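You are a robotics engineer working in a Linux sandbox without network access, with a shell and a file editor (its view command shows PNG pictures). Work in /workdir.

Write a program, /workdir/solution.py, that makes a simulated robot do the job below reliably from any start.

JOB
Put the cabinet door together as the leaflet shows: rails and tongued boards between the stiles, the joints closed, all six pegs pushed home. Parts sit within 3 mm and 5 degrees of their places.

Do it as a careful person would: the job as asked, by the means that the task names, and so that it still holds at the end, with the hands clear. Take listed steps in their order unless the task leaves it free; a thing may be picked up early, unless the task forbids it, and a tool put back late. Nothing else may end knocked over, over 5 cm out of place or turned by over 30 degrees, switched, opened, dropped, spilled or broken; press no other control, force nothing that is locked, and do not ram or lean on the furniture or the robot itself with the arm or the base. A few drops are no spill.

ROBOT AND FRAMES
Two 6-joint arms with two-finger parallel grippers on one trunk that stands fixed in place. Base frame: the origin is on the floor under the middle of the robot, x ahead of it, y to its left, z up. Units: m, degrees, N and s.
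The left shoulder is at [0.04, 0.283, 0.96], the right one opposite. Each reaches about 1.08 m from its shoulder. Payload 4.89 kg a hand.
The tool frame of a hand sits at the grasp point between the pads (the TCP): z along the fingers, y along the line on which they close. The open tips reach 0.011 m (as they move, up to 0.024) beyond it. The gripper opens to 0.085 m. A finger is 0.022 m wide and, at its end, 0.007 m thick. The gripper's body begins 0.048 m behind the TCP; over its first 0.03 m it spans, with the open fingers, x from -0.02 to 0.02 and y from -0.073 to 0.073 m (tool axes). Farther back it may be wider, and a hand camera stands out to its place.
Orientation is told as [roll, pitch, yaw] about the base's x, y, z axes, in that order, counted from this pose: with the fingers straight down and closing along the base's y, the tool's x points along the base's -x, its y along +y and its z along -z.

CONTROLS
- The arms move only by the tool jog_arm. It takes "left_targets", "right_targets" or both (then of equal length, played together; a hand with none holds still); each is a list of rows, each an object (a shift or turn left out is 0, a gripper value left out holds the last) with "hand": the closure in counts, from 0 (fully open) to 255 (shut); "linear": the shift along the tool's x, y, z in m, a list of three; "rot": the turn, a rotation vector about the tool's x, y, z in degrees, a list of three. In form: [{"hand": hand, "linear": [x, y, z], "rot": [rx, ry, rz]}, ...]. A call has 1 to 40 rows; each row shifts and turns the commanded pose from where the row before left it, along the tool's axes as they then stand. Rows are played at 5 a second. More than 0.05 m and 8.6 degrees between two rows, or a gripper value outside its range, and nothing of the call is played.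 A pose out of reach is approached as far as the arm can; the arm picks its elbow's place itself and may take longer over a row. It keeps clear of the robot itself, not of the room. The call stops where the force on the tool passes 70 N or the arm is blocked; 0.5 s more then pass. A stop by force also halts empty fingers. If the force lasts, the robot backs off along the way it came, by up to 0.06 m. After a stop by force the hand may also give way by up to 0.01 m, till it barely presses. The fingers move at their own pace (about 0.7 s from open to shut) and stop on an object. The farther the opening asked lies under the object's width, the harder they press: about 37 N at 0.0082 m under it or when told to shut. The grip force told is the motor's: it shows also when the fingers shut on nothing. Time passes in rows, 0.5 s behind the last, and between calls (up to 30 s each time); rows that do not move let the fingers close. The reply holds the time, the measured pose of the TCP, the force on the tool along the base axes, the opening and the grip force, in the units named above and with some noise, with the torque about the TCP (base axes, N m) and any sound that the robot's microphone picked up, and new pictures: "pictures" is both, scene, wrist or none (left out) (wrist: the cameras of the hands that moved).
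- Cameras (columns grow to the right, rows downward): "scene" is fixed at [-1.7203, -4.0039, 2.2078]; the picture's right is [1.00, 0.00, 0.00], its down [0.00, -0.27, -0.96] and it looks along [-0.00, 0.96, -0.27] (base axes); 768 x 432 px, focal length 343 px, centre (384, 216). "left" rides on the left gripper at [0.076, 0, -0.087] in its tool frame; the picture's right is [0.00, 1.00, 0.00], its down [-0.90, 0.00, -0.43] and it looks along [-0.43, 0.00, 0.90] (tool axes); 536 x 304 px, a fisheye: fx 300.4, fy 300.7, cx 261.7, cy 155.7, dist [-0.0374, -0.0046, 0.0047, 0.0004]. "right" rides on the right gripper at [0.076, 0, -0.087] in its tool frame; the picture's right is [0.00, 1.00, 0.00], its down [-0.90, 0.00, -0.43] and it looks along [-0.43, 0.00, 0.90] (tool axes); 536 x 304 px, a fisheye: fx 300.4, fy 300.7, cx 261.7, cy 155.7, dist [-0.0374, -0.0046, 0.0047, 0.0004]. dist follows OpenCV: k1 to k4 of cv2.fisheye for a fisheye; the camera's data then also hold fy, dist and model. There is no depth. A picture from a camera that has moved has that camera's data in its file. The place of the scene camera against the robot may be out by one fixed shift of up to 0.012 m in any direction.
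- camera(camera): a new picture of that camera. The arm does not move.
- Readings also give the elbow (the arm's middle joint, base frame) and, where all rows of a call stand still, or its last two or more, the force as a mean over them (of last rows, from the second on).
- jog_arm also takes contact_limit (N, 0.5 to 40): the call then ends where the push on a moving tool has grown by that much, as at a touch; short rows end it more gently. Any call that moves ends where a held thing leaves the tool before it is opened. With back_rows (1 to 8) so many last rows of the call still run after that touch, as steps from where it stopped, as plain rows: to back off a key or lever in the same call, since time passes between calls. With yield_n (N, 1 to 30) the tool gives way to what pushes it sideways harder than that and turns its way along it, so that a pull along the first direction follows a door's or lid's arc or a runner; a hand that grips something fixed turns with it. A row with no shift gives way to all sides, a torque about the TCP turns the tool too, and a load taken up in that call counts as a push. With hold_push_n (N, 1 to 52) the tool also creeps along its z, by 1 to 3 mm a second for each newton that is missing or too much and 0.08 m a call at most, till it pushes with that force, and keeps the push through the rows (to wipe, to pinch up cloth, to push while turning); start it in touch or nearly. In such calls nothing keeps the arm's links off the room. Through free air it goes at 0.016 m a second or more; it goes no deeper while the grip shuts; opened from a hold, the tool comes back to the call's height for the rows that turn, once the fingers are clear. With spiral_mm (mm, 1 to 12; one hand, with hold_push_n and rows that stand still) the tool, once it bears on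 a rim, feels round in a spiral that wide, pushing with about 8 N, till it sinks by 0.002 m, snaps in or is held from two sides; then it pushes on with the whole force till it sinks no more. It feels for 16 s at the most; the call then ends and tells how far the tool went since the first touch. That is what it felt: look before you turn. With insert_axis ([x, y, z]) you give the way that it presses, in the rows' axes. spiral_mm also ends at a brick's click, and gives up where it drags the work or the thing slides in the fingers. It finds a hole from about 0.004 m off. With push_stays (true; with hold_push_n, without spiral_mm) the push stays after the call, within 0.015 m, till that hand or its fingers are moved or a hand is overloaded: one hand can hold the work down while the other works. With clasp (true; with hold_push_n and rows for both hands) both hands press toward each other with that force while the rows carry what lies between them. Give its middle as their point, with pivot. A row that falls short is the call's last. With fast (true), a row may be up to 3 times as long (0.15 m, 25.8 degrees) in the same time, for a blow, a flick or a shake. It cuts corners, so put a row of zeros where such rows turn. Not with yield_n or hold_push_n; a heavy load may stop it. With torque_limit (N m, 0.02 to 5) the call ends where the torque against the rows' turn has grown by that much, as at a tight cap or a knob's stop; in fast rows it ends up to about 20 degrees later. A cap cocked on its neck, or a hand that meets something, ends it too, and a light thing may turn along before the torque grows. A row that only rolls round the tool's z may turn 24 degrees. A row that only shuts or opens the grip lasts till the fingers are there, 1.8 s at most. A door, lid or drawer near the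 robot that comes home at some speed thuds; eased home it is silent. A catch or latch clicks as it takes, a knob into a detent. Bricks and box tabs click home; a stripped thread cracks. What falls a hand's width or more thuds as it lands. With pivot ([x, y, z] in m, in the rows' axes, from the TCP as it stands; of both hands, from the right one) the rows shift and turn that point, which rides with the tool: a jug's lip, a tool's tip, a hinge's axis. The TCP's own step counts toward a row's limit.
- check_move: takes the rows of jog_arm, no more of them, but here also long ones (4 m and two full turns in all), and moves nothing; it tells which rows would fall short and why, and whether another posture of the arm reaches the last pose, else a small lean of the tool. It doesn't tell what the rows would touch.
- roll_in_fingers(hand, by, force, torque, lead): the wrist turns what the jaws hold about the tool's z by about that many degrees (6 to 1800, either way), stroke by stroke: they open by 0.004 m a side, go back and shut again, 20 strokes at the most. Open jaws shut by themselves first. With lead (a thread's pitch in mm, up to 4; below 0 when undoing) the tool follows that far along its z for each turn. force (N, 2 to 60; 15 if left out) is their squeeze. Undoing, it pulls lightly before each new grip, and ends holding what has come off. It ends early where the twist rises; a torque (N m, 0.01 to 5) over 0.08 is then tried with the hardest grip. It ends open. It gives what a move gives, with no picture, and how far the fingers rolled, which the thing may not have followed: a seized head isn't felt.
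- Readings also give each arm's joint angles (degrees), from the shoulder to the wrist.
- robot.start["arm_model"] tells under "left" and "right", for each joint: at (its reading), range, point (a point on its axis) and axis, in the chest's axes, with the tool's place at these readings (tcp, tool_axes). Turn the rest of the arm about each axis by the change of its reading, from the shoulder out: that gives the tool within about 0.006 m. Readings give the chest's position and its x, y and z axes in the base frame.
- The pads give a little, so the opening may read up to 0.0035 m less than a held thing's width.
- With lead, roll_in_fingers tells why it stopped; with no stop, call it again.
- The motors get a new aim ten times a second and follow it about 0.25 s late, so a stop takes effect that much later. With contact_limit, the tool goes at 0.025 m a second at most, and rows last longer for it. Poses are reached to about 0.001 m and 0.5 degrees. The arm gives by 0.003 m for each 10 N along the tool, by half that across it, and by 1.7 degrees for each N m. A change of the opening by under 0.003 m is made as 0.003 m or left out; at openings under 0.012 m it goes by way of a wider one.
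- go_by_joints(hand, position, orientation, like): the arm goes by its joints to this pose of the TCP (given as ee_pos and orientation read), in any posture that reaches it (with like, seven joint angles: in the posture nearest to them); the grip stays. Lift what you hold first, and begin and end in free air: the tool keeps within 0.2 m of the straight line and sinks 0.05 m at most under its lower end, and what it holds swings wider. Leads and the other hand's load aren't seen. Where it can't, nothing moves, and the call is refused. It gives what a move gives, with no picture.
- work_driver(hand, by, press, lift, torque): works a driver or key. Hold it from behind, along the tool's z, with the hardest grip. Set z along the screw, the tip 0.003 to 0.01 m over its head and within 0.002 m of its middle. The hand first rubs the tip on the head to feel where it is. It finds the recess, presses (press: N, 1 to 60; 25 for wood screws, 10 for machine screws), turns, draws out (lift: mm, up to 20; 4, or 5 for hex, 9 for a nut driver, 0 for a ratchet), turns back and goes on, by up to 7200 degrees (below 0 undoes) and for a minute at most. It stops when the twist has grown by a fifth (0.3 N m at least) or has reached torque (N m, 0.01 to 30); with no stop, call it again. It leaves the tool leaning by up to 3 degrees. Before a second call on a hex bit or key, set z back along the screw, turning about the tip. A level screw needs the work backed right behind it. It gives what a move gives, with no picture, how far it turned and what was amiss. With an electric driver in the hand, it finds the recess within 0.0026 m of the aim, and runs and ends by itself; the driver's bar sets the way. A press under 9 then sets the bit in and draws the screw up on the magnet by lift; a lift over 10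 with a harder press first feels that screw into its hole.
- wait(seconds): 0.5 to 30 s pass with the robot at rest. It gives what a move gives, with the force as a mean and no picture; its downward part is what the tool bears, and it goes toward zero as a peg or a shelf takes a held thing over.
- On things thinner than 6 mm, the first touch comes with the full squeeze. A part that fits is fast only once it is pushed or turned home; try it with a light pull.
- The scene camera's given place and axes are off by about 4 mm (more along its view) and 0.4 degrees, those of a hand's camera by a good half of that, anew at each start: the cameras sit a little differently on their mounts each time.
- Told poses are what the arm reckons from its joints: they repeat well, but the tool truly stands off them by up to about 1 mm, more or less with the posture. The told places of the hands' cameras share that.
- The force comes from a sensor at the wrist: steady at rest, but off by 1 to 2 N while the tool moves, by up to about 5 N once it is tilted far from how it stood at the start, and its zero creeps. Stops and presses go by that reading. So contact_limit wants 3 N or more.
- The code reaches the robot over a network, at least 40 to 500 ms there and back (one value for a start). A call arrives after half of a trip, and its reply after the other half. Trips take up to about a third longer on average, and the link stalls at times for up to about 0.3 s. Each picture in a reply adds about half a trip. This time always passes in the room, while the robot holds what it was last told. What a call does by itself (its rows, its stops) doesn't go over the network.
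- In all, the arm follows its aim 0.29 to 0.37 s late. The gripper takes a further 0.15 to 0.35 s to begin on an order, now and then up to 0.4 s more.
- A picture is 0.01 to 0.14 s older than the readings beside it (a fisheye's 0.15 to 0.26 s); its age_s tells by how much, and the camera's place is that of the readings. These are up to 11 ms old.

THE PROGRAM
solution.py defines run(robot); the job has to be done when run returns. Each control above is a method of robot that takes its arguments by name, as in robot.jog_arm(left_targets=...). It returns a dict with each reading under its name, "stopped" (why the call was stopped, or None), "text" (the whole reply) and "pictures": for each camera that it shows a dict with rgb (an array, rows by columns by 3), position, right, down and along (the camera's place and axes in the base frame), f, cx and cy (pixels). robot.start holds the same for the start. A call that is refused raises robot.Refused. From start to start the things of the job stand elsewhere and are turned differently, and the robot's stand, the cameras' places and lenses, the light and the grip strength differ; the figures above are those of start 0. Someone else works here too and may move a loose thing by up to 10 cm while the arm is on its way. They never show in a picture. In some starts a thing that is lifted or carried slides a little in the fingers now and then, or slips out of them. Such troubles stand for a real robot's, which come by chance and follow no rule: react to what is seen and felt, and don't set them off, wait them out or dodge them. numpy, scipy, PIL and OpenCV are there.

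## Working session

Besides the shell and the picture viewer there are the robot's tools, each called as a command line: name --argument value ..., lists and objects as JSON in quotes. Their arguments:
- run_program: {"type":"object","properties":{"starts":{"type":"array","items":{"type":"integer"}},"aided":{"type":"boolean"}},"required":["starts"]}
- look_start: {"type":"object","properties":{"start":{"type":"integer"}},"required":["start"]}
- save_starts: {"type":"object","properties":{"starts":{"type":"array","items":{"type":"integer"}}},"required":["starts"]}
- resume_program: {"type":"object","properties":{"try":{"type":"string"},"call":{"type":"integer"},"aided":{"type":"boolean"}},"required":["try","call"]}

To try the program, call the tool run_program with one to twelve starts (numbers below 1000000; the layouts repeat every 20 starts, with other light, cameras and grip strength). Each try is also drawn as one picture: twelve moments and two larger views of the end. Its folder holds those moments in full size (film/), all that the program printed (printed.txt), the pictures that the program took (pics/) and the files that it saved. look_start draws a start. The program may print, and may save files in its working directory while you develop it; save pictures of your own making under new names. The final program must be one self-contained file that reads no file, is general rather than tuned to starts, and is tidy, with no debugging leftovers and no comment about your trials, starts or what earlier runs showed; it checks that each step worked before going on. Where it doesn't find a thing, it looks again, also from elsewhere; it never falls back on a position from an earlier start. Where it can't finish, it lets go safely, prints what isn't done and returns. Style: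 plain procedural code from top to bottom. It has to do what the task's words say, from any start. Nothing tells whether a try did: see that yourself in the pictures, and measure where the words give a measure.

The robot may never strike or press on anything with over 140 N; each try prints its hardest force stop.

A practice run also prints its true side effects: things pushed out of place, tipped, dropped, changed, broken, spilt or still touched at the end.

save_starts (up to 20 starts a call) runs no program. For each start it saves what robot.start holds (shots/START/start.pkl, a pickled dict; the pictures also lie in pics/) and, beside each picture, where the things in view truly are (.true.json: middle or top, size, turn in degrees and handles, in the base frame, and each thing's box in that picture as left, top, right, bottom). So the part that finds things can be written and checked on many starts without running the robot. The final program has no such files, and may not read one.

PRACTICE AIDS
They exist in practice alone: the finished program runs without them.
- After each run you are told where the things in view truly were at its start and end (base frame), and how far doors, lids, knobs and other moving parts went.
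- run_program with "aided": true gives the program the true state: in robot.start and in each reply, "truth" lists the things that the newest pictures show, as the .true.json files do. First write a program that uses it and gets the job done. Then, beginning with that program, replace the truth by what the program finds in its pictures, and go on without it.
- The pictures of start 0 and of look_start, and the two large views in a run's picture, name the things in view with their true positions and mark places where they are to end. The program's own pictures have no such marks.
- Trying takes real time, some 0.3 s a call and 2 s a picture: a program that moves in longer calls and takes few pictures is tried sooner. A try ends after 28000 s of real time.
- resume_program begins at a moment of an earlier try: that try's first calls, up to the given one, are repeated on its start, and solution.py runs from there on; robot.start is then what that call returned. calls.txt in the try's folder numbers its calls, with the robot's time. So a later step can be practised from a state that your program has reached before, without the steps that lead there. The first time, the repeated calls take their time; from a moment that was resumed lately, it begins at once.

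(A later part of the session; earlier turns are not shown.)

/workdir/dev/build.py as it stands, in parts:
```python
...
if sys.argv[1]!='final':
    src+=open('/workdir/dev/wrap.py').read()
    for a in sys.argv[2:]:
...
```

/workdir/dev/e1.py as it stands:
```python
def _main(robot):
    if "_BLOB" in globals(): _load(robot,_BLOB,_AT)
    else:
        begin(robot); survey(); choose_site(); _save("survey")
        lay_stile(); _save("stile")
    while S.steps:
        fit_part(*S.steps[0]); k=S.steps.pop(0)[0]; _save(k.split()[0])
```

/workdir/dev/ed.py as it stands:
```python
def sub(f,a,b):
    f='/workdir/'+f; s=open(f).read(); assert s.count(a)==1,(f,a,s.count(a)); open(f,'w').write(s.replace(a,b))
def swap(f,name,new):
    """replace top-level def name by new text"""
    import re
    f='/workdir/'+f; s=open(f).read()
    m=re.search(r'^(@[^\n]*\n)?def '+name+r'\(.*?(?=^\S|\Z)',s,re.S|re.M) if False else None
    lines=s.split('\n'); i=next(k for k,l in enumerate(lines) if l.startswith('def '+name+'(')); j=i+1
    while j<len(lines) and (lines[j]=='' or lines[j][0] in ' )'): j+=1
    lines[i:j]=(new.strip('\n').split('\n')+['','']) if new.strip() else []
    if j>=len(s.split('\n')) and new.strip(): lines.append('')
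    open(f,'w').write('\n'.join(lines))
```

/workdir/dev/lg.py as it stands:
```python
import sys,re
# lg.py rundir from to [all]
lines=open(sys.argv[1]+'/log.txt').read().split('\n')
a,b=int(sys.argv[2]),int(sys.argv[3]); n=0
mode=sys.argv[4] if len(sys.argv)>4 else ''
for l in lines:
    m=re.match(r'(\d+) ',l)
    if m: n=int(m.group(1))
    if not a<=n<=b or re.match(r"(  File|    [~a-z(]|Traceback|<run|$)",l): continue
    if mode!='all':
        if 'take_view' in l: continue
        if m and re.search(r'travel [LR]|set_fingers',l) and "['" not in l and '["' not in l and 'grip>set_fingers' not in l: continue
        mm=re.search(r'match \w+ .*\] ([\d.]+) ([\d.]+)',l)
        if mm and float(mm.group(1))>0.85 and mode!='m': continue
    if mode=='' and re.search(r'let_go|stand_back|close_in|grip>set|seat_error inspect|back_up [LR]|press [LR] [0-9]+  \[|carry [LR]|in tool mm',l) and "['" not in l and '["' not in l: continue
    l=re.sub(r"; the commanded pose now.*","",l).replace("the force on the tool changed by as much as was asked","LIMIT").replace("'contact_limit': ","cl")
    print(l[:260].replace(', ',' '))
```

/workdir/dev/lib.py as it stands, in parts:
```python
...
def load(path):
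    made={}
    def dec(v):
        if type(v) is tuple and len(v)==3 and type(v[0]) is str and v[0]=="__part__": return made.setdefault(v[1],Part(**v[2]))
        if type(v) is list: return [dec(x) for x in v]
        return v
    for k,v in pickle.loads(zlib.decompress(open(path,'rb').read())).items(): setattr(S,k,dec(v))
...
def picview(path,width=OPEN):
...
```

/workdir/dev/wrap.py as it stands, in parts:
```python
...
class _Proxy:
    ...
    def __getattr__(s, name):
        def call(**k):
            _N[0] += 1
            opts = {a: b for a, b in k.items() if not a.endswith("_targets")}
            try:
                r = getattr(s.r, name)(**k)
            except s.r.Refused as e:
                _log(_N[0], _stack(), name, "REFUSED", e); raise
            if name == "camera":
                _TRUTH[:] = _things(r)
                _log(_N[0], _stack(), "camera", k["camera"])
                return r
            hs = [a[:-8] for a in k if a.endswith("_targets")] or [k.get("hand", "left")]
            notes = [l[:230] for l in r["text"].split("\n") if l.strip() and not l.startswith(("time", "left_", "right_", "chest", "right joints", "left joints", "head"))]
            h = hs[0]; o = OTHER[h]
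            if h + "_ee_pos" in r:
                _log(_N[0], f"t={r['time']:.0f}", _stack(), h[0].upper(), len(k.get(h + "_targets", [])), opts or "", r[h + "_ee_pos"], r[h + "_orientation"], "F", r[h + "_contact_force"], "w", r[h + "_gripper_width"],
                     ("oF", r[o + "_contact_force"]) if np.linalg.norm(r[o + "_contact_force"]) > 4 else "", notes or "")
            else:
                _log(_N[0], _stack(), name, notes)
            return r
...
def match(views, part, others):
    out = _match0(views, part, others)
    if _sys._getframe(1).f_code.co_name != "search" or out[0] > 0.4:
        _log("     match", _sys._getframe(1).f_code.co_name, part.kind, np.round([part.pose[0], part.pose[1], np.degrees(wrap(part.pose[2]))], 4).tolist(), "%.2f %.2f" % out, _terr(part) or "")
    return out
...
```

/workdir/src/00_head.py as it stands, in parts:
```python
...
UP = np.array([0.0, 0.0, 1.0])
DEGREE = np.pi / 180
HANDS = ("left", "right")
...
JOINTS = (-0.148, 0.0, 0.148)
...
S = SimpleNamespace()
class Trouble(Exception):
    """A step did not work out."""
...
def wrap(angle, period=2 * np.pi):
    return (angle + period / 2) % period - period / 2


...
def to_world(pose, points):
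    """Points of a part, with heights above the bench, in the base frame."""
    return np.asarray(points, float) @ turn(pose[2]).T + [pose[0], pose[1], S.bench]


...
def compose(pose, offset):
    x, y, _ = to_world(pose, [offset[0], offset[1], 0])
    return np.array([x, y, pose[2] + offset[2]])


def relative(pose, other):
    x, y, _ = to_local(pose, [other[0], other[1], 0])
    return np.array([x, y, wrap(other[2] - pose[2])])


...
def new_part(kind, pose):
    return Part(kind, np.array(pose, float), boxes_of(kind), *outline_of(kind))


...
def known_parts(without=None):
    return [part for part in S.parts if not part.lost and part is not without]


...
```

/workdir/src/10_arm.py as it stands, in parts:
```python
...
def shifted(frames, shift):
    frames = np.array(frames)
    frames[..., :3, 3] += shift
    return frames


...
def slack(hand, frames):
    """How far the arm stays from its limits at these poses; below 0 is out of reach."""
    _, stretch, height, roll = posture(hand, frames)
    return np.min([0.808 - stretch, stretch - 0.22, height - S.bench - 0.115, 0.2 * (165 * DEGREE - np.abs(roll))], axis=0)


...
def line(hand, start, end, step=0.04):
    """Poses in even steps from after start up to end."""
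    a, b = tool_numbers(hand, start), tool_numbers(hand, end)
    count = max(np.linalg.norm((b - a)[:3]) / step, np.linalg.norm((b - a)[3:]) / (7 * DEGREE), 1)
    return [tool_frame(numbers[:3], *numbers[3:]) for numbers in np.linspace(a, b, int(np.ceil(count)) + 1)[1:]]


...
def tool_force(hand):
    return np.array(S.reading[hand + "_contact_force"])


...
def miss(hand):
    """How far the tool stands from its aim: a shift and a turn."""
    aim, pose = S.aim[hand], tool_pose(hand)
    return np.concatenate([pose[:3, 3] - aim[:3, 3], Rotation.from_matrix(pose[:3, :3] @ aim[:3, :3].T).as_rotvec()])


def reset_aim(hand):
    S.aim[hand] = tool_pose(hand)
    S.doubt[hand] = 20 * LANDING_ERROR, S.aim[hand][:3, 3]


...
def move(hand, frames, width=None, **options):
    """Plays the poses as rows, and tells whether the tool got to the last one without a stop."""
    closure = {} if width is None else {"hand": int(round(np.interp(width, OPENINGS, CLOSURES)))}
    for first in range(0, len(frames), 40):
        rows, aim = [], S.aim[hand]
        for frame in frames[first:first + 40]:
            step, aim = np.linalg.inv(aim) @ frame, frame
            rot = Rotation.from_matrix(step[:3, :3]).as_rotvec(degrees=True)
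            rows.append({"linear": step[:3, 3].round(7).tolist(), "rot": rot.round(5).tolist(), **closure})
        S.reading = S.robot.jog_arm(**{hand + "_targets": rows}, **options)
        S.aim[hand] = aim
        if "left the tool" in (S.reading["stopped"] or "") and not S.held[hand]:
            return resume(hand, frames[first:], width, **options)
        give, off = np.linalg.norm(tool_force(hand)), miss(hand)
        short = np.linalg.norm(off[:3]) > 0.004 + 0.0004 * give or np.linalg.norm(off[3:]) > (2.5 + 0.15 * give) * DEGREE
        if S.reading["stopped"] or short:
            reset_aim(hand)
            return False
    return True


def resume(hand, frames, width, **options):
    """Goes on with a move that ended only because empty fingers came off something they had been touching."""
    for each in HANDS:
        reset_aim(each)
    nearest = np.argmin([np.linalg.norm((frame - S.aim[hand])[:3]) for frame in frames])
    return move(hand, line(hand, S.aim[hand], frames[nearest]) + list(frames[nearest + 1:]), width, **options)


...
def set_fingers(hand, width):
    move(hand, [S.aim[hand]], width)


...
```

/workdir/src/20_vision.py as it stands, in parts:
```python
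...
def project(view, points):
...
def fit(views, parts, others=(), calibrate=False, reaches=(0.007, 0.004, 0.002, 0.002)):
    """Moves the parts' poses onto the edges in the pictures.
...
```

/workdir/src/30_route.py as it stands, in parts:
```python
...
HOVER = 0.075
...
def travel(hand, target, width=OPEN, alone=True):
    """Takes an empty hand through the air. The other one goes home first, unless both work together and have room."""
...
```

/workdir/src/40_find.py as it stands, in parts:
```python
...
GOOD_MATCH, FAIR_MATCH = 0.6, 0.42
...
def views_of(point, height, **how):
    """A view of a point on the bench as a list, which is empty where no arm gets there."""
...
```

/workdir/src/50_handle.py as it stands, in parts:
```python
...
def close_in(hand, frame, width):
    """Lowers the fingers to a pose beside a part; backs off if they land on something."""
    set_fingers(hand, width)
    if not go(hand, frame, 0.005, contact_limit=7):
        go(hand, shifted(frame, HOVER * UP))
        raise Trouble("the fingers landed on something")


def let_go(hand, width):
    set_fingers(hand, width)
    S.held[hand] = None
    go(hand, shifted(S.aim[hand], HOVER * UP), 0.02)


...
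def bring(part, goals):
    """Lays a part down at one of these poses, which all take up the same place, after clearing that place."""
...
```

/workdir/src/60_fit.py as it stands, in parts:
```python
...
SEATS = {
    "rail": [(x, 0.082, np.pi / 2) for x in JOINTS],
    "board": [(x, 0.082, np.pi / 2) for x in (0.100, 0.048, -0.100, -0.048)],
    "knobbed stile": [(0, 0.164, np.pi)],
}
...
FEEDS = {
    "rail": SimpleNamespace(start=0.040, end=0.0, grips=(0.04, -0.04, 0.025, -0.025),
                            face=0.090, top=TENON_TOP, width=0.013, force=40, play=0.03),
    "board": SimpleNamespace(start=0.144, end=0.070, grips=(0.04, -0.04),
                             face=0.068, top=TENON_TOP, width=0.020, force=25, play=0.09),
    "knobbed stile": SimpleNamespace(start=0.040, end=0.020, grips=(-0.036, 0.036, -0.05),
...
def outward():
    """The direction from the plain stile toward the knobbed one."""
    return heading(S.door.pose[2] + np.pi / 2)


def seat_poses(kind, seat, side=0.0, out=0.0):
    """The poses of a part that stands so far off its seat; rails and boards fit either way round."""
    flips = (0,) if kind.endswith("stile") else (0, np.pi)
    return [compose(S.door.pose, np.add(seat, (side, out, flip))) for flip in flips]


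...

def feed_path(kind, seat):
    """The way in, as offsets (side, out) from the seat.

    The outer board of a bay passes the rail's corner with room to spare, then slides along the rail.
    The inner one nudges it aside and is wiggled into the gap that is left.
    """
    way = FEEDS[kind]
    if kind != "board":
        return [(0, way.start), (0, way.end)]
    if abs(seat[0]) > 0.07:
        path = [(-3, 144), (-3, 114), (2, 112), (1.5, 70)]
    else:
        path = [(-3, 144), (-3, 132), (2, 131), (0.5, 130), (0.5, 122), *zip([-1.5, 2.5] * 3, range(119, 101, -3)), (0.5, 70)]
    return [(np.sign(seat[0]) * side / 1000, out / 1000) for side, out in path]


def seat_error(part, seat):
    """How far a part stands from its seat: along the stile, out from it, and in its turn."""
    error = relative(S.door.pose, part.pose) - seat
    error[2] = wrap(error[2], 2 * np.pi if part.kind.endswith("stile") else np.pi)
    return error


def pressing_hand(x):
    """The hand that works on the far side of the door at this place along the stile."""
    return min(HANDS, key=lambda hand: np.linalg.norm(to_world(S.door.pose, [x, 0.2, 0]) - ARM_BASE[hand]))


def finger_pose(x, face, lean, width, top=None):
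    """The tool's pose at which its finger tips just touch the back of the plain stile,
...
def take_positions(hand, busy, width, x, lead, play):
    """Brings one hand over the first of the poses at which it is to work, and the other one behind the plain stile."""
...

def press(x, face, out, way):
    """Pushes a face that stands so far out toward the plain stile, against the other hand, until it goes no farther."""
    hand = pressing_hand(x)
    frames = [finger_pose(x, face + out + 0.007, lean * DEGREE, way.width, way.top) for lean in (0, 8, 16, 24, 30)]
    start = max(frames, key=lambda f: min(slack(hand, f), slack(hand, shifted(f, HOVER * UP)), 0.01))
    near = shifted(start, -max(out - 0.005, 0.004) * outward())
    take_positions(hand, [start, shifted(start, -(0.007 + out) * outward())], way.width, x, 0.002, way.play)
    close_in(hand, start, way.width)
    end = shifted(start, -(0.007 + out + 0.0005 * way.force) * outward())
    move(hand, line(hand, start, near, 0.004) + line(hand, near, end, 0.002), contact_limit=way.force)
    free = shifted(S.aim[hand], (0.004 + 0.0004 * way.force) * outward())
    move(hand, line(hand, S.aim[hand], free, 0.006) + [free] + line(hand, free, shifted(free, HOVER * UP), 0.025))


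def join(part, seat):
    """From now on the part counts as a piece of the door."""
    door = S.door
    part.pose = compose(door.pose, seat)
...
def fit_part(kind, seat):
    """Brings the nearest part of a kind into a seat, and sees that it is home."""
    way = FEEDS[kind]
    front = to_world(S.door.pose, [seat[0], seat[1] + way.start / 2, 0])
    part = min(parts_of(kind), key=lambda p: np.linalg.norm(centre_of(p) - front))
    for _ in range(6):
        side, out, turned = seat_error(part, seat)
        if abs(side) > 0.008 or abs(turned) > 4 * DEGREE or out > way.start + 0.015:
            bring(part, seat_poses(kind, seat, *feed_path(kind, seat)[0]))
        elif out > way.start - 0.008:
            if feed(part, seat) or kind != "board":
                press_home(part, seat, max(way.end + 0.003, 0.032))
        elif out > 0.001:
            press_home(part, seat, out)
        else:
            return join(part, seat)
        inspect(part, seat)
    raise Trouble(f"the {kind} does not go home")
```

View /tmp/o.png

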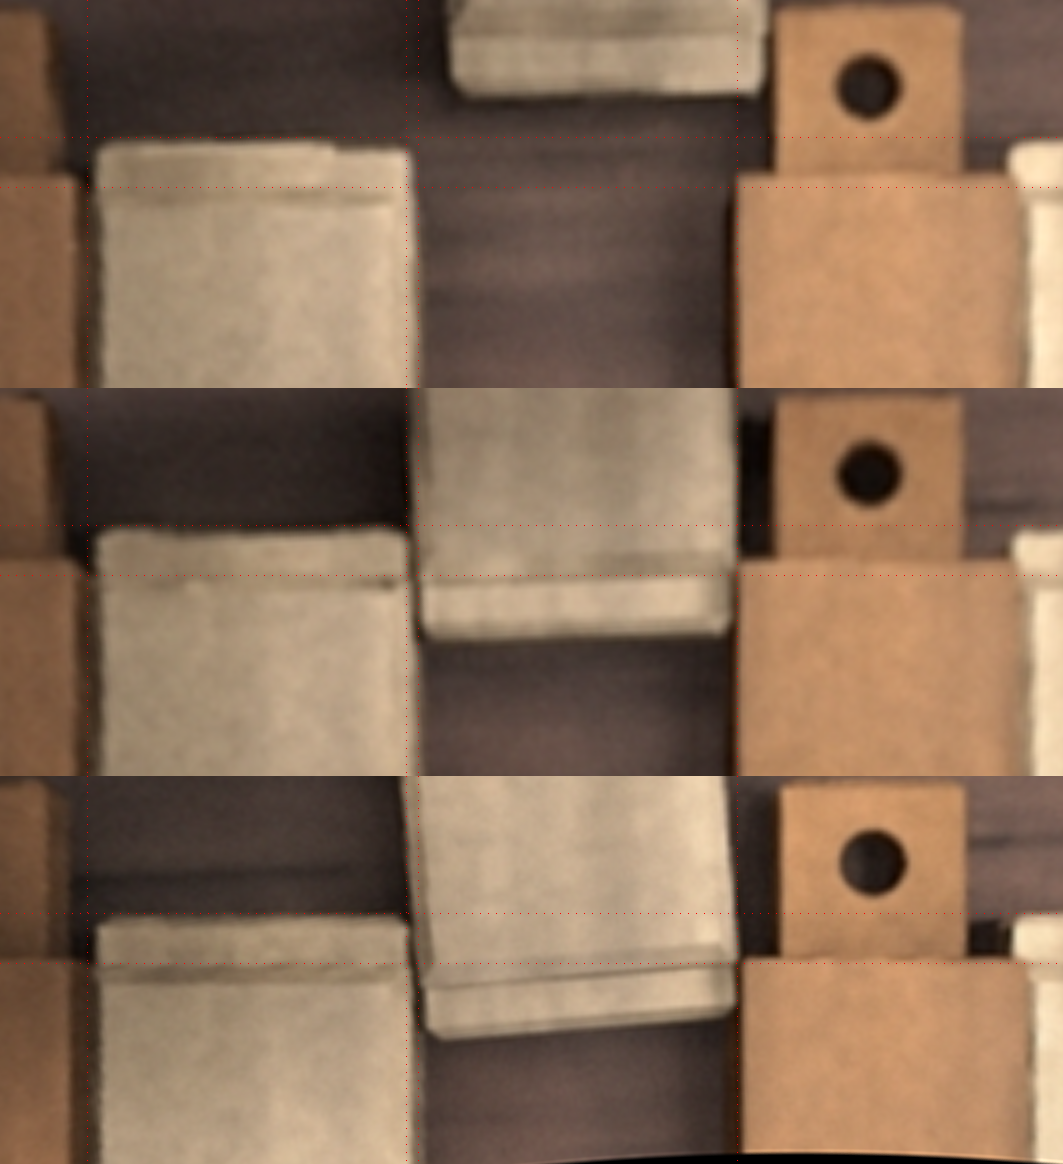

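```bash
cd /workdir; python - <<'EOF'
exec(open('dev/ed.py').read())
f='src/10_arm.py'
sub(f,'''        if "left the tool" in (S.reading["stopped"] or "") and not S.held[hand]:
            return resume(hand, frames[first:], width, **options)
        give, off = np.linalg.norm(tool_force(hand)), miss(hand)
        short = np.linalg.norm(off[:3]) > 0.004 + 0.0004 * give or np.linalg.norm(off[3:]) > (2.5 + 0.15 * give) * DEGREE
        if S.reading["stopped"] or short:
            reset_aim(hand)
            return False
''','''        if S.reading["stopped"]:
            for each in HANDS:
                reset_aim(each)
            harmless = "left the tool" in S.reading["stopped"] and not S.held[hand]
            return harmless and resume(hand, frames[first:], width, **options)
        give, off = np.linalg.norm(tool_force(hand)), miss(hand)
        if np.linalg.norm(off[:3]) > 0.004 + 0.0004 * give or np.linalg.norm(off[3:]) > (2.5 + 0.15 * give) * DEGREE:
            reset_aim(hand)
            return False
''')
sub(f,'''    for each in HANDS:
        reset_aim(each)
    nearest''','''    nearest''')
f='src/60_fit.py'
swap(f,'feed_path','''
def feed_path(kind, seat):
    """The way in, as offsets (side, out) from the seat.

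    The outer board of a bay passes the rail's corner with room to spare, then slides along the rail.
    The inner one is wiggled into the gap that is left.
    """
    way = FEEDS[kind]
    if kind != "board":
        return [(0, way.start), (0, way.end)]
    if abs(seat[0]) > 0.07:
        path = [(-3, 144), (-3, 114), (2, 112), (1.5, 70)]
    else:
        path = [(0, 144), (0, 122), *zip([2, 2, -2, -2] * 2, np.arange(120, 108, -1.5)), (0, 106), (0, 70)]
    return [(np.sign(seat[0]) * side / 1000, out / 1000) for side, out in path]
''')
swap(f,'inspect','''
def relocate(views, part, poses):
    """Fits a part from each of these poses in turn, and keeps the one that the views bear out best."""
    trials, before = [], part.pose
    for part.pose in poses:
        fit(views, [part], known_parts(part))
        trials.append((match(views, part, known_parts())[0], tuple(part.pose)))
        if trials[-1][0] > 0.75:
            break
    share, pose = max(trials)
    part.pose, part.lost = (np.array(pose), False) if share > FAIR_MATCH else (before, True)


def inspect(part, seat):
    """Looks at a part and the door together, so that they are measured against each other."""
    out, offset = seat_error(part, seat)[1], relative(S.door.pose, part.pose)
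    views = views_of(to_world(S.door.pose, [seat[0], 0.07 + out / 2, 0]), 0.24, hands=[pressing_hand(seat[0])])
    relocate(views, S.door, [compose(S.door.pose, (x, y, 0)) for x in (0, -0.007, 0.007) for y in (0, -0.007, 0.007)])
    shifts = sorted(np.arange(0, FEEDS[part.kind].start + 0.01, 0.007) - out, key=abs)
    relocate(views, part, [compose(S.door.pose, offset + [0, shift, 0]) for shift in shifts])
    if S.door.lost or part.lost:
        raise Trouble(f"the {part.kind} or the door is not where it was")


def most_upright(hand, frames):
    """The first of these poses that the hand reaches with ease, or else the one that it reaches best."""
    return max(frames, key=lambda f: min(slack(hand, f), slack(hand, shifted(f, HOVER * UP)), 0.01))


def widen_gap(seat):
    """Spreads the fingers between an outer board and the middle rail, so that the inner board finds room."""
    hand = pressing_hand(seat[0])
    frames = [finger_pose(seat[0], 0.105, lean * DEGREE, 0.04, 0.01) for lean in (0, 8, 16, 24)]
    frame = most_upright(hand, shifted(frames, 0.004 * UP))
    travel(hand, shifted(frame, HOVER * UP), 0.024)
    close_in(hand, frame, 0.024)
    set_fingers(hand, 0.040)
    let_go(hand, 0.030)
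''')
swap(f,'press','''
def press(x, face, out, way):
    """Pushes a face that stands so far out toward the plain stile, against the other hand, until it goes no farther.

    The other hand first makes up for what the door has given way so far.
    """
    hand = pressing_hand(x)
    lead = np.clip(0.002 - relative(S.site, compose(S.door.pose, (x, 0, 0)))[1], 0, 0.005)
    gap = out + 0.007 + lead
    start = most_upright(hand, [finger_pose(x, face + gap, lean * DEGREE, way.width, way.top) for lean in (0, 8, 16, 24, 30)])
    near, end = (shifted(start, -depth * outward()) for depth in (max(out - 0.005, 0.004), out + 0.007 + 0.0005 * way.force))
    take_positions(hand, [start, shifted(start, -gap * outward())], way.width, x, lead, way.play)
    close_in(hand, start, way.width)
    move(hand, line(hand, start, near, 0.005) + line(hand, near, end, 0.003), contact_limit=way.force)
    free = shifted(S.aim[hand], (0.004 + 0.0004 * way.force) * outward())
    move(hand, line(hand, S.aim[hand], free, 0.006) + [free] + line(hand, free, shifted(free, HOVER * UP), 0.025))
''')
sub(f,'''        if abs(side) > 0.008 or abs(turned) > 4 * DEGREE or out > way.start + 0.015:
            bring(part, seat_poses(kind, seat, *feed_path(kind, seat)[0]))
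''','''        stuck = kind == "board" and 0.11 < out < way.start - 0.008
        if stuck or abs(side) > 0.008 or abs(turned) > 4 * DEGREE or out > way.start + 0.015:
            bring(part, seat_poses(kind, seat, *feed_path(kind, seat)[0]))
            if kind == "board" and abs(seat[0]) < 0.07:
                widen_gap(seat)
''')
sub('dev/lg.py',"'grip>set_fingers' not in l","'grip>set_fingers' not in l and 'widen_gap>set' not in l")
sub('dev/lg.py',"|in tool mm'","|in tool mm|park [LR]|take_positions [LR]'")
sub('dev/wrap.py','''    if _sys._getframe(1).f_code.co_name != "search" or out[0] > 0.4:''','''    if _sys._getframe(1).f_code.co_name not in ("search", "relocate") or out[0] > 0.4:''')
sub('dev/wrap.py','''"w", r[h + "_gripper_width"],''','''"w", r[h + "_gripper_width"], ("g%.0f" % r[h + "_gripper_force"]) if abs(r[h + "_gripper_force"]) > 1 else "",''')
EOF
python dev/build.py dev dev/e1.py runs/017_start1/state_0305_board.bin
```

```text
1535 lines
```

resume_program --try "017_start1" --call 305 --aided true

```text
start 1: the program ran to its end; ended at 1119 s after 139 calls; force stops 0; side effects: none; picture: runs/019_start1/film.png
truly, at the start (base frame, m): plain door stile middle [0.877, -0.043, 0.751], turned 119.0 degrees; knobbed door stile middle [0.685, -0.029, 0.764], turned -83.0 degrees; door rail middle [0.878, 0.207, 0.751], turned -103.0 degrees; door rail middle [0.929, 0.312, 0.751], turned -91.0 degrees; door rail middle [0.93, 0.392, 0.751], turned -83.0 degrees; tongued board middle [0.709, -0.27, 0.749], turned -91.0 degrees; tongued board middle [0.747, -0.396, 0.749], turned -69.0 degrees; tongued board middle [0.895, -0.263, 0.749], turned -96.0 degrees; tongued board middle [0.957, -0.389, 0.749], turned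 -61.0 degrees; door peg middle [0.701, 0.434, 0.768], turned -93.0 degrees; door peg middle [0.699, 0.396, 0.768], turned -93.0 degrees; door peg middle [0.697, 0.358, 0.768], turned -93.0 degrees; door peg middle [0.695, 0.32, 0.768], turned -93.0 degrees; door peg middle [0.693, 0.282, 0.768], turned -93.0 degrees; door peg middle [0.691, 0.244, 0.768], turned -93.0 degrees; peg block middle [0.696, 0.339, 0.75], turned -93.0 degrees
truly, at the end (base frame, m): plain door stile middle [0.63, -0.028, 0.751], turned 87.0 degrees; knobbed door stile middle [0.821, -0.042, 0.764], turned 86.0 degrees; door rail middle [0.721, 0.117, 0.751], turned -92.0 degrees; door rail middle [0.712, -0.034, 0.751], turned -94.0 degrees; door rail middle [0.703, -0.181, 0.751], turned -94.0 degrees; tongued board middle [0.709, -0.081, 0.749], turned -94.0 degrees; tongued board middle [0.719, 0.069, 0.749], turned -92.0 degrees; tongued board middle [0.706, -0.133, 0.749], turned -94.0 degrees; tongued board middle [0.714, 0.015, 0.749], turned -93.0 degrees; door peg middle [0.701, 0.434, 0.768], turned -93.0 degrees; door peg middle [0.699, 0.396, 0.768], turned -93.0 degrees; door peg middle [0.697, 0.358, 0.768], turned -93.0 degrees; door peg middle [0.695, 0.32, 0.768], turned -93.0 degrees; door peg middle [0.693, 0.282, 0.768], turned -93.0 degrees; door peg middle [0.691, 0.244, 0.768], turned -93.0 degrees; leaflet middle [1.182, 0.021, 0.873], turned -83.0 degrees
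seat[1] + way.face, out, way)
    ~~~~~^^^^^^^^^^^^^^^^^^^^^^^^^^^^^^^^^
  File "solution.py", line 1350, in press
    take_positions(hand, [start, shifted(start, -gap * outward())], way.width, x, lead, way.play)
    ~~~~~~~~~~~~~~^^^^^^^^^^^^^^^^^^^^^^^^^^^^^^^^^^^^^^^^^^^^^^^^^^^^^^^^^^^^^^^^^^^^^^^^^^^^^^^
  File "solution.py", line 1273, in take_positions
    close_in(backer, behind, BACKING_WIDTH)
    ~~~~~~~~^^^^^^^^^^^^^^^^^^^^^^^^^^^^^^^
  File "solution.py", line 1010, in close_in
    raise Trouble("the fingers landed on something")
<run_path>.Trouble: the fingers landed on something

calls 444 real 342
```

```bash
cd /workdir; python dev/lg.py runs/019_start1 318 450 | cut -c1-200; grep "grip>set_fingers\|widen_gap>set" runs/019_start1/log.txt | cut -c1-200; ls runs/019_start1 | grep state
```

```text
323 t=822 fit_part>widen_gap>set_fingers L 1  [0.7588 0.0239 0.7705] [0.0 0.0 -1.8] F [0.8 2.0 1.5] w 0.0407   
     match relocate plain stile [0.6424 -0.0235 -92.2639] 0.60 0.68 (0.5 1.4 -0.3)
     match relocate plain stile [0.6424 -0.0235 -92.259] 0.60 0.68 (0.5 1.4 -0.3)
     match relocate plain stile [0.6424 -0.0233 -92.2426] 0.61 0.68 (0.3 1.4 -0.2)
     match relocate plain stile [0.6424 -0.0236 -92.2735] 0.59 0.68 (0.5 1.4 -0.3)
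     match relocate plain stile [0.6424 -0.0236 -92.2713] 0.59 0.68 (0.5 1.4 -0.3)
     match relocate plain stile [0.6424 -0.0236 -92.2734] 0.59 0.68 (0.5 1.4 -0.3)
     seat_error fit_part board -0.048 side -3.4 out 143.9 turn 0.92
     match update board [0.8698 0.0197 -1.3953] 0.64 0.68 (0.8 0.7 -0.4)
339 t=860 fit_part>feed L 34 {cl18} [0.8763 0.0142 0.7665] [0.1 -8.7 -1.1] F [1.5 0.6 0.6] w 0.0511 g43 ('oF' [-4.0 -0.4 0.1]) ["stopped in row 24 (left hand): LIMIT
     match relocate plain stile [0.6368 -0.0229 -93.1899] 0.67 0.68 (-0.2 0.8 -0.2)
     match relocate plain stile [0.6368 -0.0229 -93.1899] 0.67 0.68 (-0.2 0.8 -0.2)
     match relocate plain stile [0.6368 -0.0229 -93.19] 0.67 0.68 (-0.2 0.8 -0.2)
     match relocate plain stile [0.6368 -0.0229 -93.1903] 0.67 0.68 (-0.2 0.8 -0.2)
     match relocate plain stile [0.6368 -0.0229 -93.1898] 0.67 0.68 (-0.2 0.8 -0.2)
     match relocate plain stile [0.6368 -0.0229 -93.1898] 0.67 0.68 (-0.2 0.8 -0.2)
     seat_error fit_part board -0.048 side -1.1 out 119.4 turn 1.74
     match update plain stile [0.637 -0.0223 -93.2511] 0.73 0.51 (-0.7 0.9 -0.3)
     match update plain stile [0.6368 -0.0225 -93.2311] 0.76 0.47 (-0.6 0.8 -0.2)
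361 t=906 fit_part>widen_gap>set_fingers L 1  [0.7559 0.0181 0.7691] [-0.1 0.0 -3.5] F [1.5 1.9 -0.3] w 0.04   
     match relocate plain stile [0.6359 -0.0256 -93.904] 0.56 0.67 (0.6 0.9 0.1)
     match relocate plain stile [0.6359 -0.0252 -93.8698] 0.57 0.67 (0.2 0.9 0.1)
     match relocate plain stile [0.6359 -0.0257 -93.9434] 0.49 0.67 (0.6 1.0 0.1)
     match relocate plain stile [0.6359 -0.0257 -93.9428] 0.49 0.67 (0.6 1.0 0.1)
     match relocate plain stile [0.6359 -0.0257 -93.9431] 0.49 0.67 (0.6 1.0 0.1)
     seat_error fit_part board -0.048 side -3.8 out 144.6 turn 0.94
     match update board [0.8662 0.0115 -2.9728] 0.72 0.68 (1.2 0.6 0.0)
377 t=946 fit_part>feed L 35 {cl18} [0.8292 0.0085 0.7645] [0.1 -8.3 -3.7] F [2.7 2.6 3.5] w 0.0511 g44  
384 t=965 fit_part>press_home>press L 23 {cl25} [0.7965 0.0111 0.7711] [0.1 -8.8 -3.6] F [20.0 0.1 0.7] w 0.0205  ('oF' [-16.9 -0.2 1.6]) 
     match relocate plain stile [0.6412 -0.0244 -94.343] 0.70 0.63 (-0.7 1.1 -0.3)
     match relocate plain stile [0.6412 -0.0244 -94.3431] 0.70 0.63 (-0.7 1.1 -0.3)
     match relocate plain stile [0.6412 -0.0244 -94.3423] 0.70 0.63 (-0.7 1.1 -0.3)
     match relocate plain stile [0.6412 -0.0244 -94.3424] 0.70 0.63 (-0.7 1.1 -0.3)
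     match relocate plain stile [0.6412 -0.0244 -94.3437] 0.70 0.63 (-0.7 1.1 -0.3)
     match relocate plain stile [0.6412 -0.0244 -94.3437] 0.70 0.63 (-0.7 1.1 -0.3)
     seat_error fit_part board -0.048 side 0.0 out -0.6 turn 0.03
== saved board 389
     seat_error fit_part knobbed stile 0 side 451.4 out 29.9 turn 94.69
     match relocate plain stile [0.6411 -0.0246 -94.3471] 0.66 0.79 (-0.5 1.0 -0.3)
     match relocate plain stile [0.6411 -0.0246 -94.3471] 0.66 0.79 (-0.5 1.0 -0.3)
     match relocate plain stile [0.6411 -0.0246 -94.3471] 0.66 0.79 (-0.5 1.0 -0.3)
     match relocate plain stile [0.6411 -0.0246 -94.3471] 0.66 0.79 (-0.5 1.0 -0.3)
     match relocate plain stile [0.6411 -0.0246 -94.3471] 0.66 0.79 (-0.5 1.0 -0.3)
     match relocate plain stile [0.641 -0.0246 -94.3437] 0.66 0.79 (-0.5 1.0 -0.3)
     seat_error fit_part knobbed stile 0 side -0.8 out 39.9 turn 0.07
416 t=1044 fit_part>feed R 7 {cl18} [0.8258 -0.0776 0.7657] [-0.6 0.0 85.1] F [13.3 -1.3 -1.0] w 0.0439 g44 ('oF' [-9.2 2.6 1.7]) 
427 t=1072 fit_part>press_home>press R 17 {cl40} [0.8566 -0.0447 0.7755] [0.4 -10.2 -5.5] F [0.5 0.0 -1.2] w 0.0317  ('oF' [-3.1 1.8 2.2]) ["stopped in row 11 (right hand): LIMIT
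437 t=1100 fit_part>press_home>press L 17 {cl40} [0.8648 0.1112 0.7709] [0.4 -2.8 -4.2] F [1.8 0.6 -0.7] w 0.032  ('oF' [-4.7 -1.2 1.9]) ["stopped in row 11 (left hand): LIMIT
443 t=1118 press_home>press>take_positions>close_in L 16 {cl7} [0.5853 -0.1532 0.7724] [0.2 -27.0 -4.3] F [-1.1 0.8 2.8] w 0.0698   ["stopped in row 16 (left hand): LIMIT
311 t=792 carry>grip>grip>set_fingers R 1  [0.956, -0.3906, 0.766] [0.1, -8.0, 28.8] F [-0.9, -0.3, 0.0] w 0.0511 g43  
323 t=822 fit_part>widen_gap>set_fingers L 1  [0.7588, 0.0239, 0.7705] [0.0, 0.0, -1.8] F [0.8, 2.0, 1.5] w 0.0407   
337 t=853 feed>grip>grip>set_fingers L 1  [0.9064, 0.0181, 0.7664] [0.0, -8.1, -1.2] F [0.0, 1.2, 1.5] w 0.0511 g43  
350 t=884 carry>grip>grip>set_fingers L 1  [0.841, 0.0145, 0.7645] [0.1, -0.3, -1.6] F [-0.3, 1.5, 2.7] w 0.0511 g44  
361 t=906 fit_part>widen_gap>set_fingers L 1  [0.7559, 0.0181, 0.7691] [-0.1, 0.0, -3.5] F [1.5, 1.9, -0.3] w 0.04   
375 t=938 feed>grip>grip>set_fingers L 1  [0.9044, 0.0085, 0.7645] [0.1, -8.0, -3.0] F [-0.3, 1.0, 2.4] w 0.0511 g43  
395 t=994 carry>grip>grip>set_fingers R 1  [0.8298, -0.4892, 0.7654] [-0.1, -0.3, 0.3] F [-0.9, -0.2, 1.0] w 0.0439 g43  
414 t=1041 feed>grip>grip>set_fingers R 1  [0.8405, -0.0753, 0.7656] [0.0, 0.0, 85.6] F [-1.6, -0.1, 0.3] w 0.0439 g43  
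state_0389_board.bin
```

```bash
cd /workdir; ls runs/019_start1/pics | grep png | tr '\n' ' '; grep camera runs/019_start1/log.txt | cut -c1-60 | tr '\n' ';'; cat > /tmp/a.py <<'EOF'
exec(open('/workdir/dev/lib.py').read())
load('/workdir/runs/017_start1/state_0305_board.bin')
fs=sorted(glob.glob('/workdir/runs/019_start1/pics/*t.png'))
cams=[l for l in open('/workdir/runs/019_start1/log.txt') if ' camera ' in l]
st=new_part('plain stile',S.door.pose); ims=[]
print()
for f,l in zip(fs,cams):
    if 'inspect' not in l: continue
    v=picview(f[:-4])
    rails=[new_part('rail',compose(st.pose,s)) for s in SEATS['rail']]
    fit([v],[st],rails,reaches=(0.012,0.01,0.007,0.004,0.002,0.002))
    out=[]
    for r,s in zip(rails,SEATS['rail']):
        r.pose=compose(st.pose,s); fit([v],[r],[st],reaches=(0.004,0.003,0.002,0.002))
        e=relative(st.pose,r.pose)-s
        out.append('near %.1f far %.1f out %.1f (%.2f)'%((e[0]+0.076*e[2])*1000,(e[0]-0.076*e[2])*1000,e[1]*1000,match([v],r,[st])[0]))
    print(l.split()[0],' | '.join(out))
    xs=np.arange(-0.19,0.19,0.00035); ys=np.arange(0.225,0.11,-0.00035)
    g=to_world(st.pose,np.stack(np.broadcast_arrays(xs[None],ys[:,None],0.016),-1))
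    u,w=np.moveaxis(project(v,g).astype(np.float32),-1,0)
    im=cv2.remap(v.rgb[...,::-1].copy(),u,w,cv2.INTER_CUBIC).clip(0,255).astype(np.uint8)
    for x in JOINTS: im[::4,int((x+0.19)/0.00035)]=(0,0,255)
    ims.append(im)
cv2.imwrite('/tmp/o.png',np.vstack([ims[0],ims[1],ims[-1]]))
EOF
python /tmp/a.py
```

```text
358_left.png 361_right.png 365_right.png 371_right.png 381_left.png 388_left.png 392_left.png 400_left.png 402_left.png 406_left.png 412_left.png 421_left.png 428_left.png 432_left.png 446_left.png 449_right.png 453_right.png 460_right.png 462_right.png 469_right.png 473_right.png 308 grip>hover_over>look_here>take_view camera right;312 carry>grip>grip>take_view camera right;318 bring>carry>look_here>take_view camera right;327 fit_part>inspect>views_of>take_view camera left;334 grip>hover_over>look_here>take_view camera left;338 feed>grip>grip>take_view camera left;345 fit_part>inspect>views_of>take_view camera left;347 grip>hover_over>look_here>take_view camera left;351 carry>grip>grip>take_view camera left;357 bring>carry>look_here>take_view camera left;365 fit_part>inspect>views_of>take_view camera left;372 grip>hover_over>look_here>take_view camera left;376 feed>grip>grip>take_view camera left;389 fit_part>inspect>views_of>take_view camera left;392 grip>hover_over>look_here>take_view camera right;396 carry>grip>grip>take_view camera right;402 bring>carry>look_here>take_view camera right;404 fit_part>inspect>views_of>take_view camera right;411 grip>hover_over>look_here>take_view camera right;415 feed>grip>grip>take_view camera right;
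327 near -1.9 far -0.3 out -1.5 (1.00) | near -1.1 far -1.4 out -1.8 (0.76) | near 1.9 far 0.1 out -0.5 (1.00)
345 near 2.4 far -0.4 out 1.2 (1.00) | near 0.0 far 0.0 out -0.0 (0.00) | near 0.0 far 0.0 out 0.0 (0.00)
365 near 2.7 far 2.9 out -2.3 (0.97) | near -1.4 far -6.2 out -0.0 (0.00) | near -1.5 far -0.7 out -4.6 (0.00)
389 near 0.2 far -0.2 out -0.1 (1.00) | near 0.0 far 0.0 out -0.0 (0.00) | near 0.0 far 0.0 out 0.0 (0.00)
404 near -0.0 far -0.0 out 0.0 (0.00) | near -0.4 far 6.3 out 1.2 (0.50) | near -2.7 far -2.0 out -1.3 (0.12)
```

View /tmp/o.png

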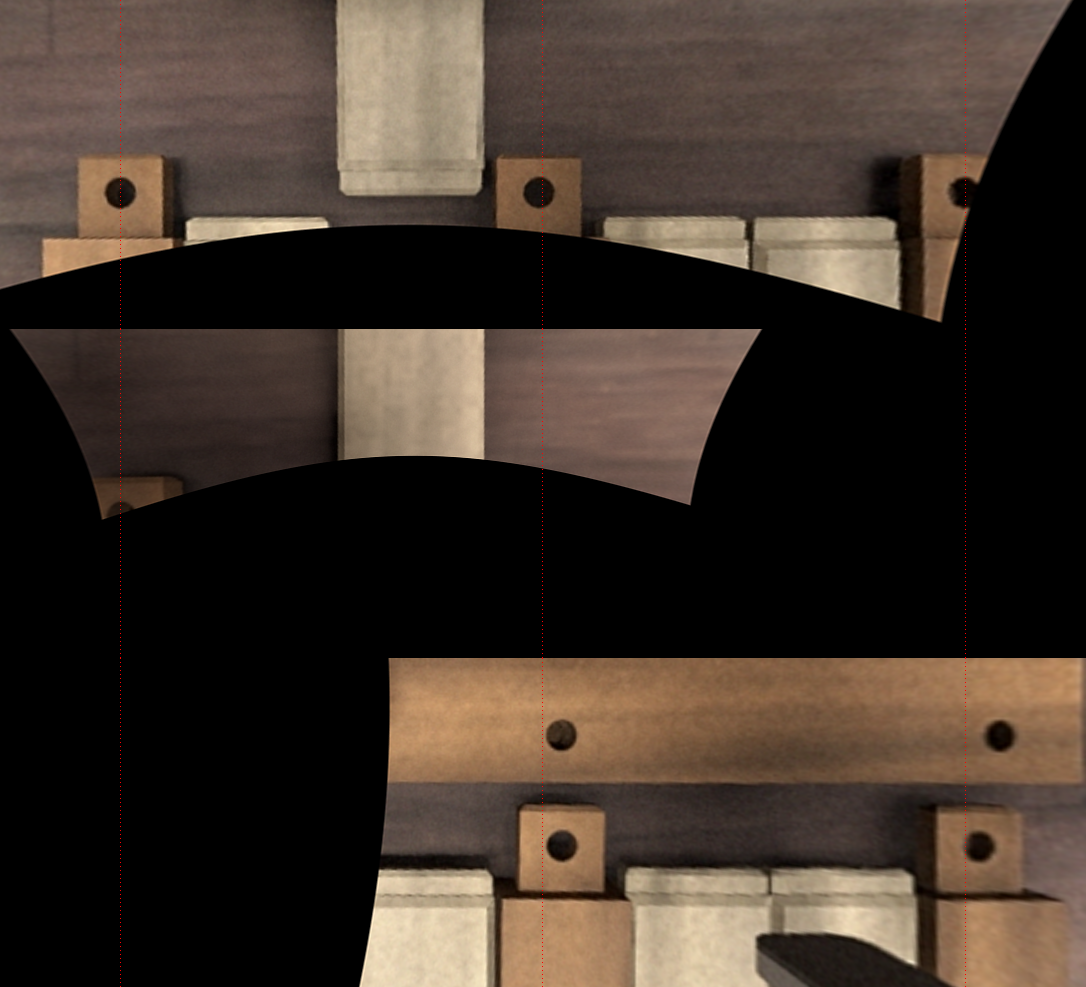

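```bash
cd /workdir; cat >> dev/lib.py <<'EOF'
import re
def cams(run):
    """[(call, stack, path)]"""
    fs=sorted(glob.glob(run+'/pics/*[ft|ht]t.png'),key=lambda f:int(f.split('/')[-1].split('_')[0])); fs=[f for f in fs if f.endswith(('left.png','right.png'))]
    ls=[l.split() for l in open(run+'/log.txt') if ' camera ' in l]
    return [(int(l[0]),l[1],f[:-4]) for l,f in zip(ls,fs[len(fs)-len(ls):])]
def rect(v,pose,x0,x1,y0,y1,step,z):
    xs=np.arange(x0,x1,step); ys=np.arange(y1,y0,-step)
    g=to_world(pose,np.stack(np.broadcast_arrays(xs[None],ys[:,None],z),-1))
    u,w=np.moveaxis(project(v,g).astype(np.float32),-1,0)
    return cv2.remap(v.rgb[...,::-1].copy(),u,w,cv2.INTER_CUBIC).clip(0,255).astype(np.uint8)
EOF
cat > dev/door.py <<'EOF'
exec(open('/workdir/dev/lib.py').read())
run=sys.argv[1]; load(sys.argv[2]); show=[int(a) for a in sys.argv[3:]]
st=new_part('plain stile',S.door.pose); ims=[]
for n,stack,f in cams(run):
    if 'inspect' not in stack: continue
    v=picview(f)
    rails=[new_part('rail',compose(st.pose,s)) for s in SEATS['rail']]
    fit([v],[st],rails,reaches=(0.012,0.01,0.007,0.004,0.002,0.002))
    out=[]
    for r,s in zip(rails,SEATS['rail']):
        r.pose=compose(st.pose,s); fit([v],[r],[st],reaches=(0.005,0.004,0.003,0.002,0.002))
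        e=relative(st.pose,r.pose)-s
        out.append('near %.1f far %.1f out %.1f (%.2f)'%((e[0]+0.076*e[2])*1000,(e[0]-0.076*e[2])*1000,e[1]*1000,match([v],r,[st])[0]))
    print(n,'%.2f'%match([v],st,rails)[0],' | '.join(out))
    if n in show:
        im=rect(v,st.pose,-0.19,0.19,-0.03,0.225,0.00038,0.019)
        for x in JOINTS: im[::4,int((x+0.19)/0.00038)]=(0,0,255)
        ims.append(im)
if ims: cv2.imwrite('/tmp/o.png',np.vstack(ims))
EOF
python dev/door.py runs/017_start1 runs/014_start1/state_0178_rail.bin; python dev/door.py runs/019_start1 runs/017_start1/state_0305_board.bin 327 389
```

```text
192 0.00 near -0.2 far 1.1 out 0.5 (1.00) | near 0.0 far 1.0 out 0.1 (1.00) | near 0.3 far 0.9 out -0.1 (0.97)
220 1.00 near -0.1 far 0.5 out -0.5 (0.87) | near 0.0 far 0.1 out -0.1 (1.00) | near 0.2 far 0.8 out 0.0 (1.00)
234 0.00 near -0.4 far 0.1 out -1.0 (1.00) | near -0.4 far 0.1 out -0.3 (1.00) | near -0.0 far 0.6 out -0.0 (0.97)
252 0.00 near -0.8 far 3.3 out -1.0 (0.99) | near -0.8 far 2.2 out -3.5 (1.00) | near -0.7 far 3.3 out -6.9 (1.00)
266 1.00 near -0.1 far 0.5 out -0.3 (0.90) | near -0.1 far -0.9 out 0.1 (1.00) | near 0.1 far 0.7 out 0.1 (1.00)
281 0.00 near 0.2 far 0.7 out -0.1 (1.00) | near 0.5 far -0.9 out -0.1 (0.73) | near 0.2 far 0.6 out -0.1 (0.87)
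305 0.84 near -0.1 far 0.2 out 0.1 (1.00) | near -0.1 far -0.8 out 0.3 (0.61) | near -0.0 far 0.5 out -0.2 (0.87)
321 0.00 near -0.2 far 0.4 out -0.1 (0.98) | near -0.0 far -0.8 out -0.2 (0.75) | near -0.0 far 0.6 out -0.5 (0.87)
327 0.00 near 2.6 far -0.3 out 0.1 (0.93) | near 2.7 far 5.3 out -0.3 (0.75) | near 2.6 far 3.9 out -1.9 (0.90)
345 0.00 near 5.6 far 6.6 out -1.7 (0.97) | near -0.1 far -3.3 out 0.1 (0.03) | near 1.9 far 5.1 out 0.1 (0.00)
365 0.00 near 7.3 far 8.8 out -0.7 (0.71) | near 3.5 far -4.1 out 1.2 (0.12) | near -1.6 far 0.8 out 5.2 (0.06)
389 0.87 near 0.0 far -4.6 out 0.4 (1.00) | near 0.5 far 2.0 out 0.6 (0.76) | near 0.1 far 0.5 out 0.3 (0.90)
404 1.00 near -0.3 far -4.1 out 1.1 (0.97) | near 0.1 far 2.5 out 0.8 (0.91) | near 0.4 far 1.3 out 0.5 (0.94)
```

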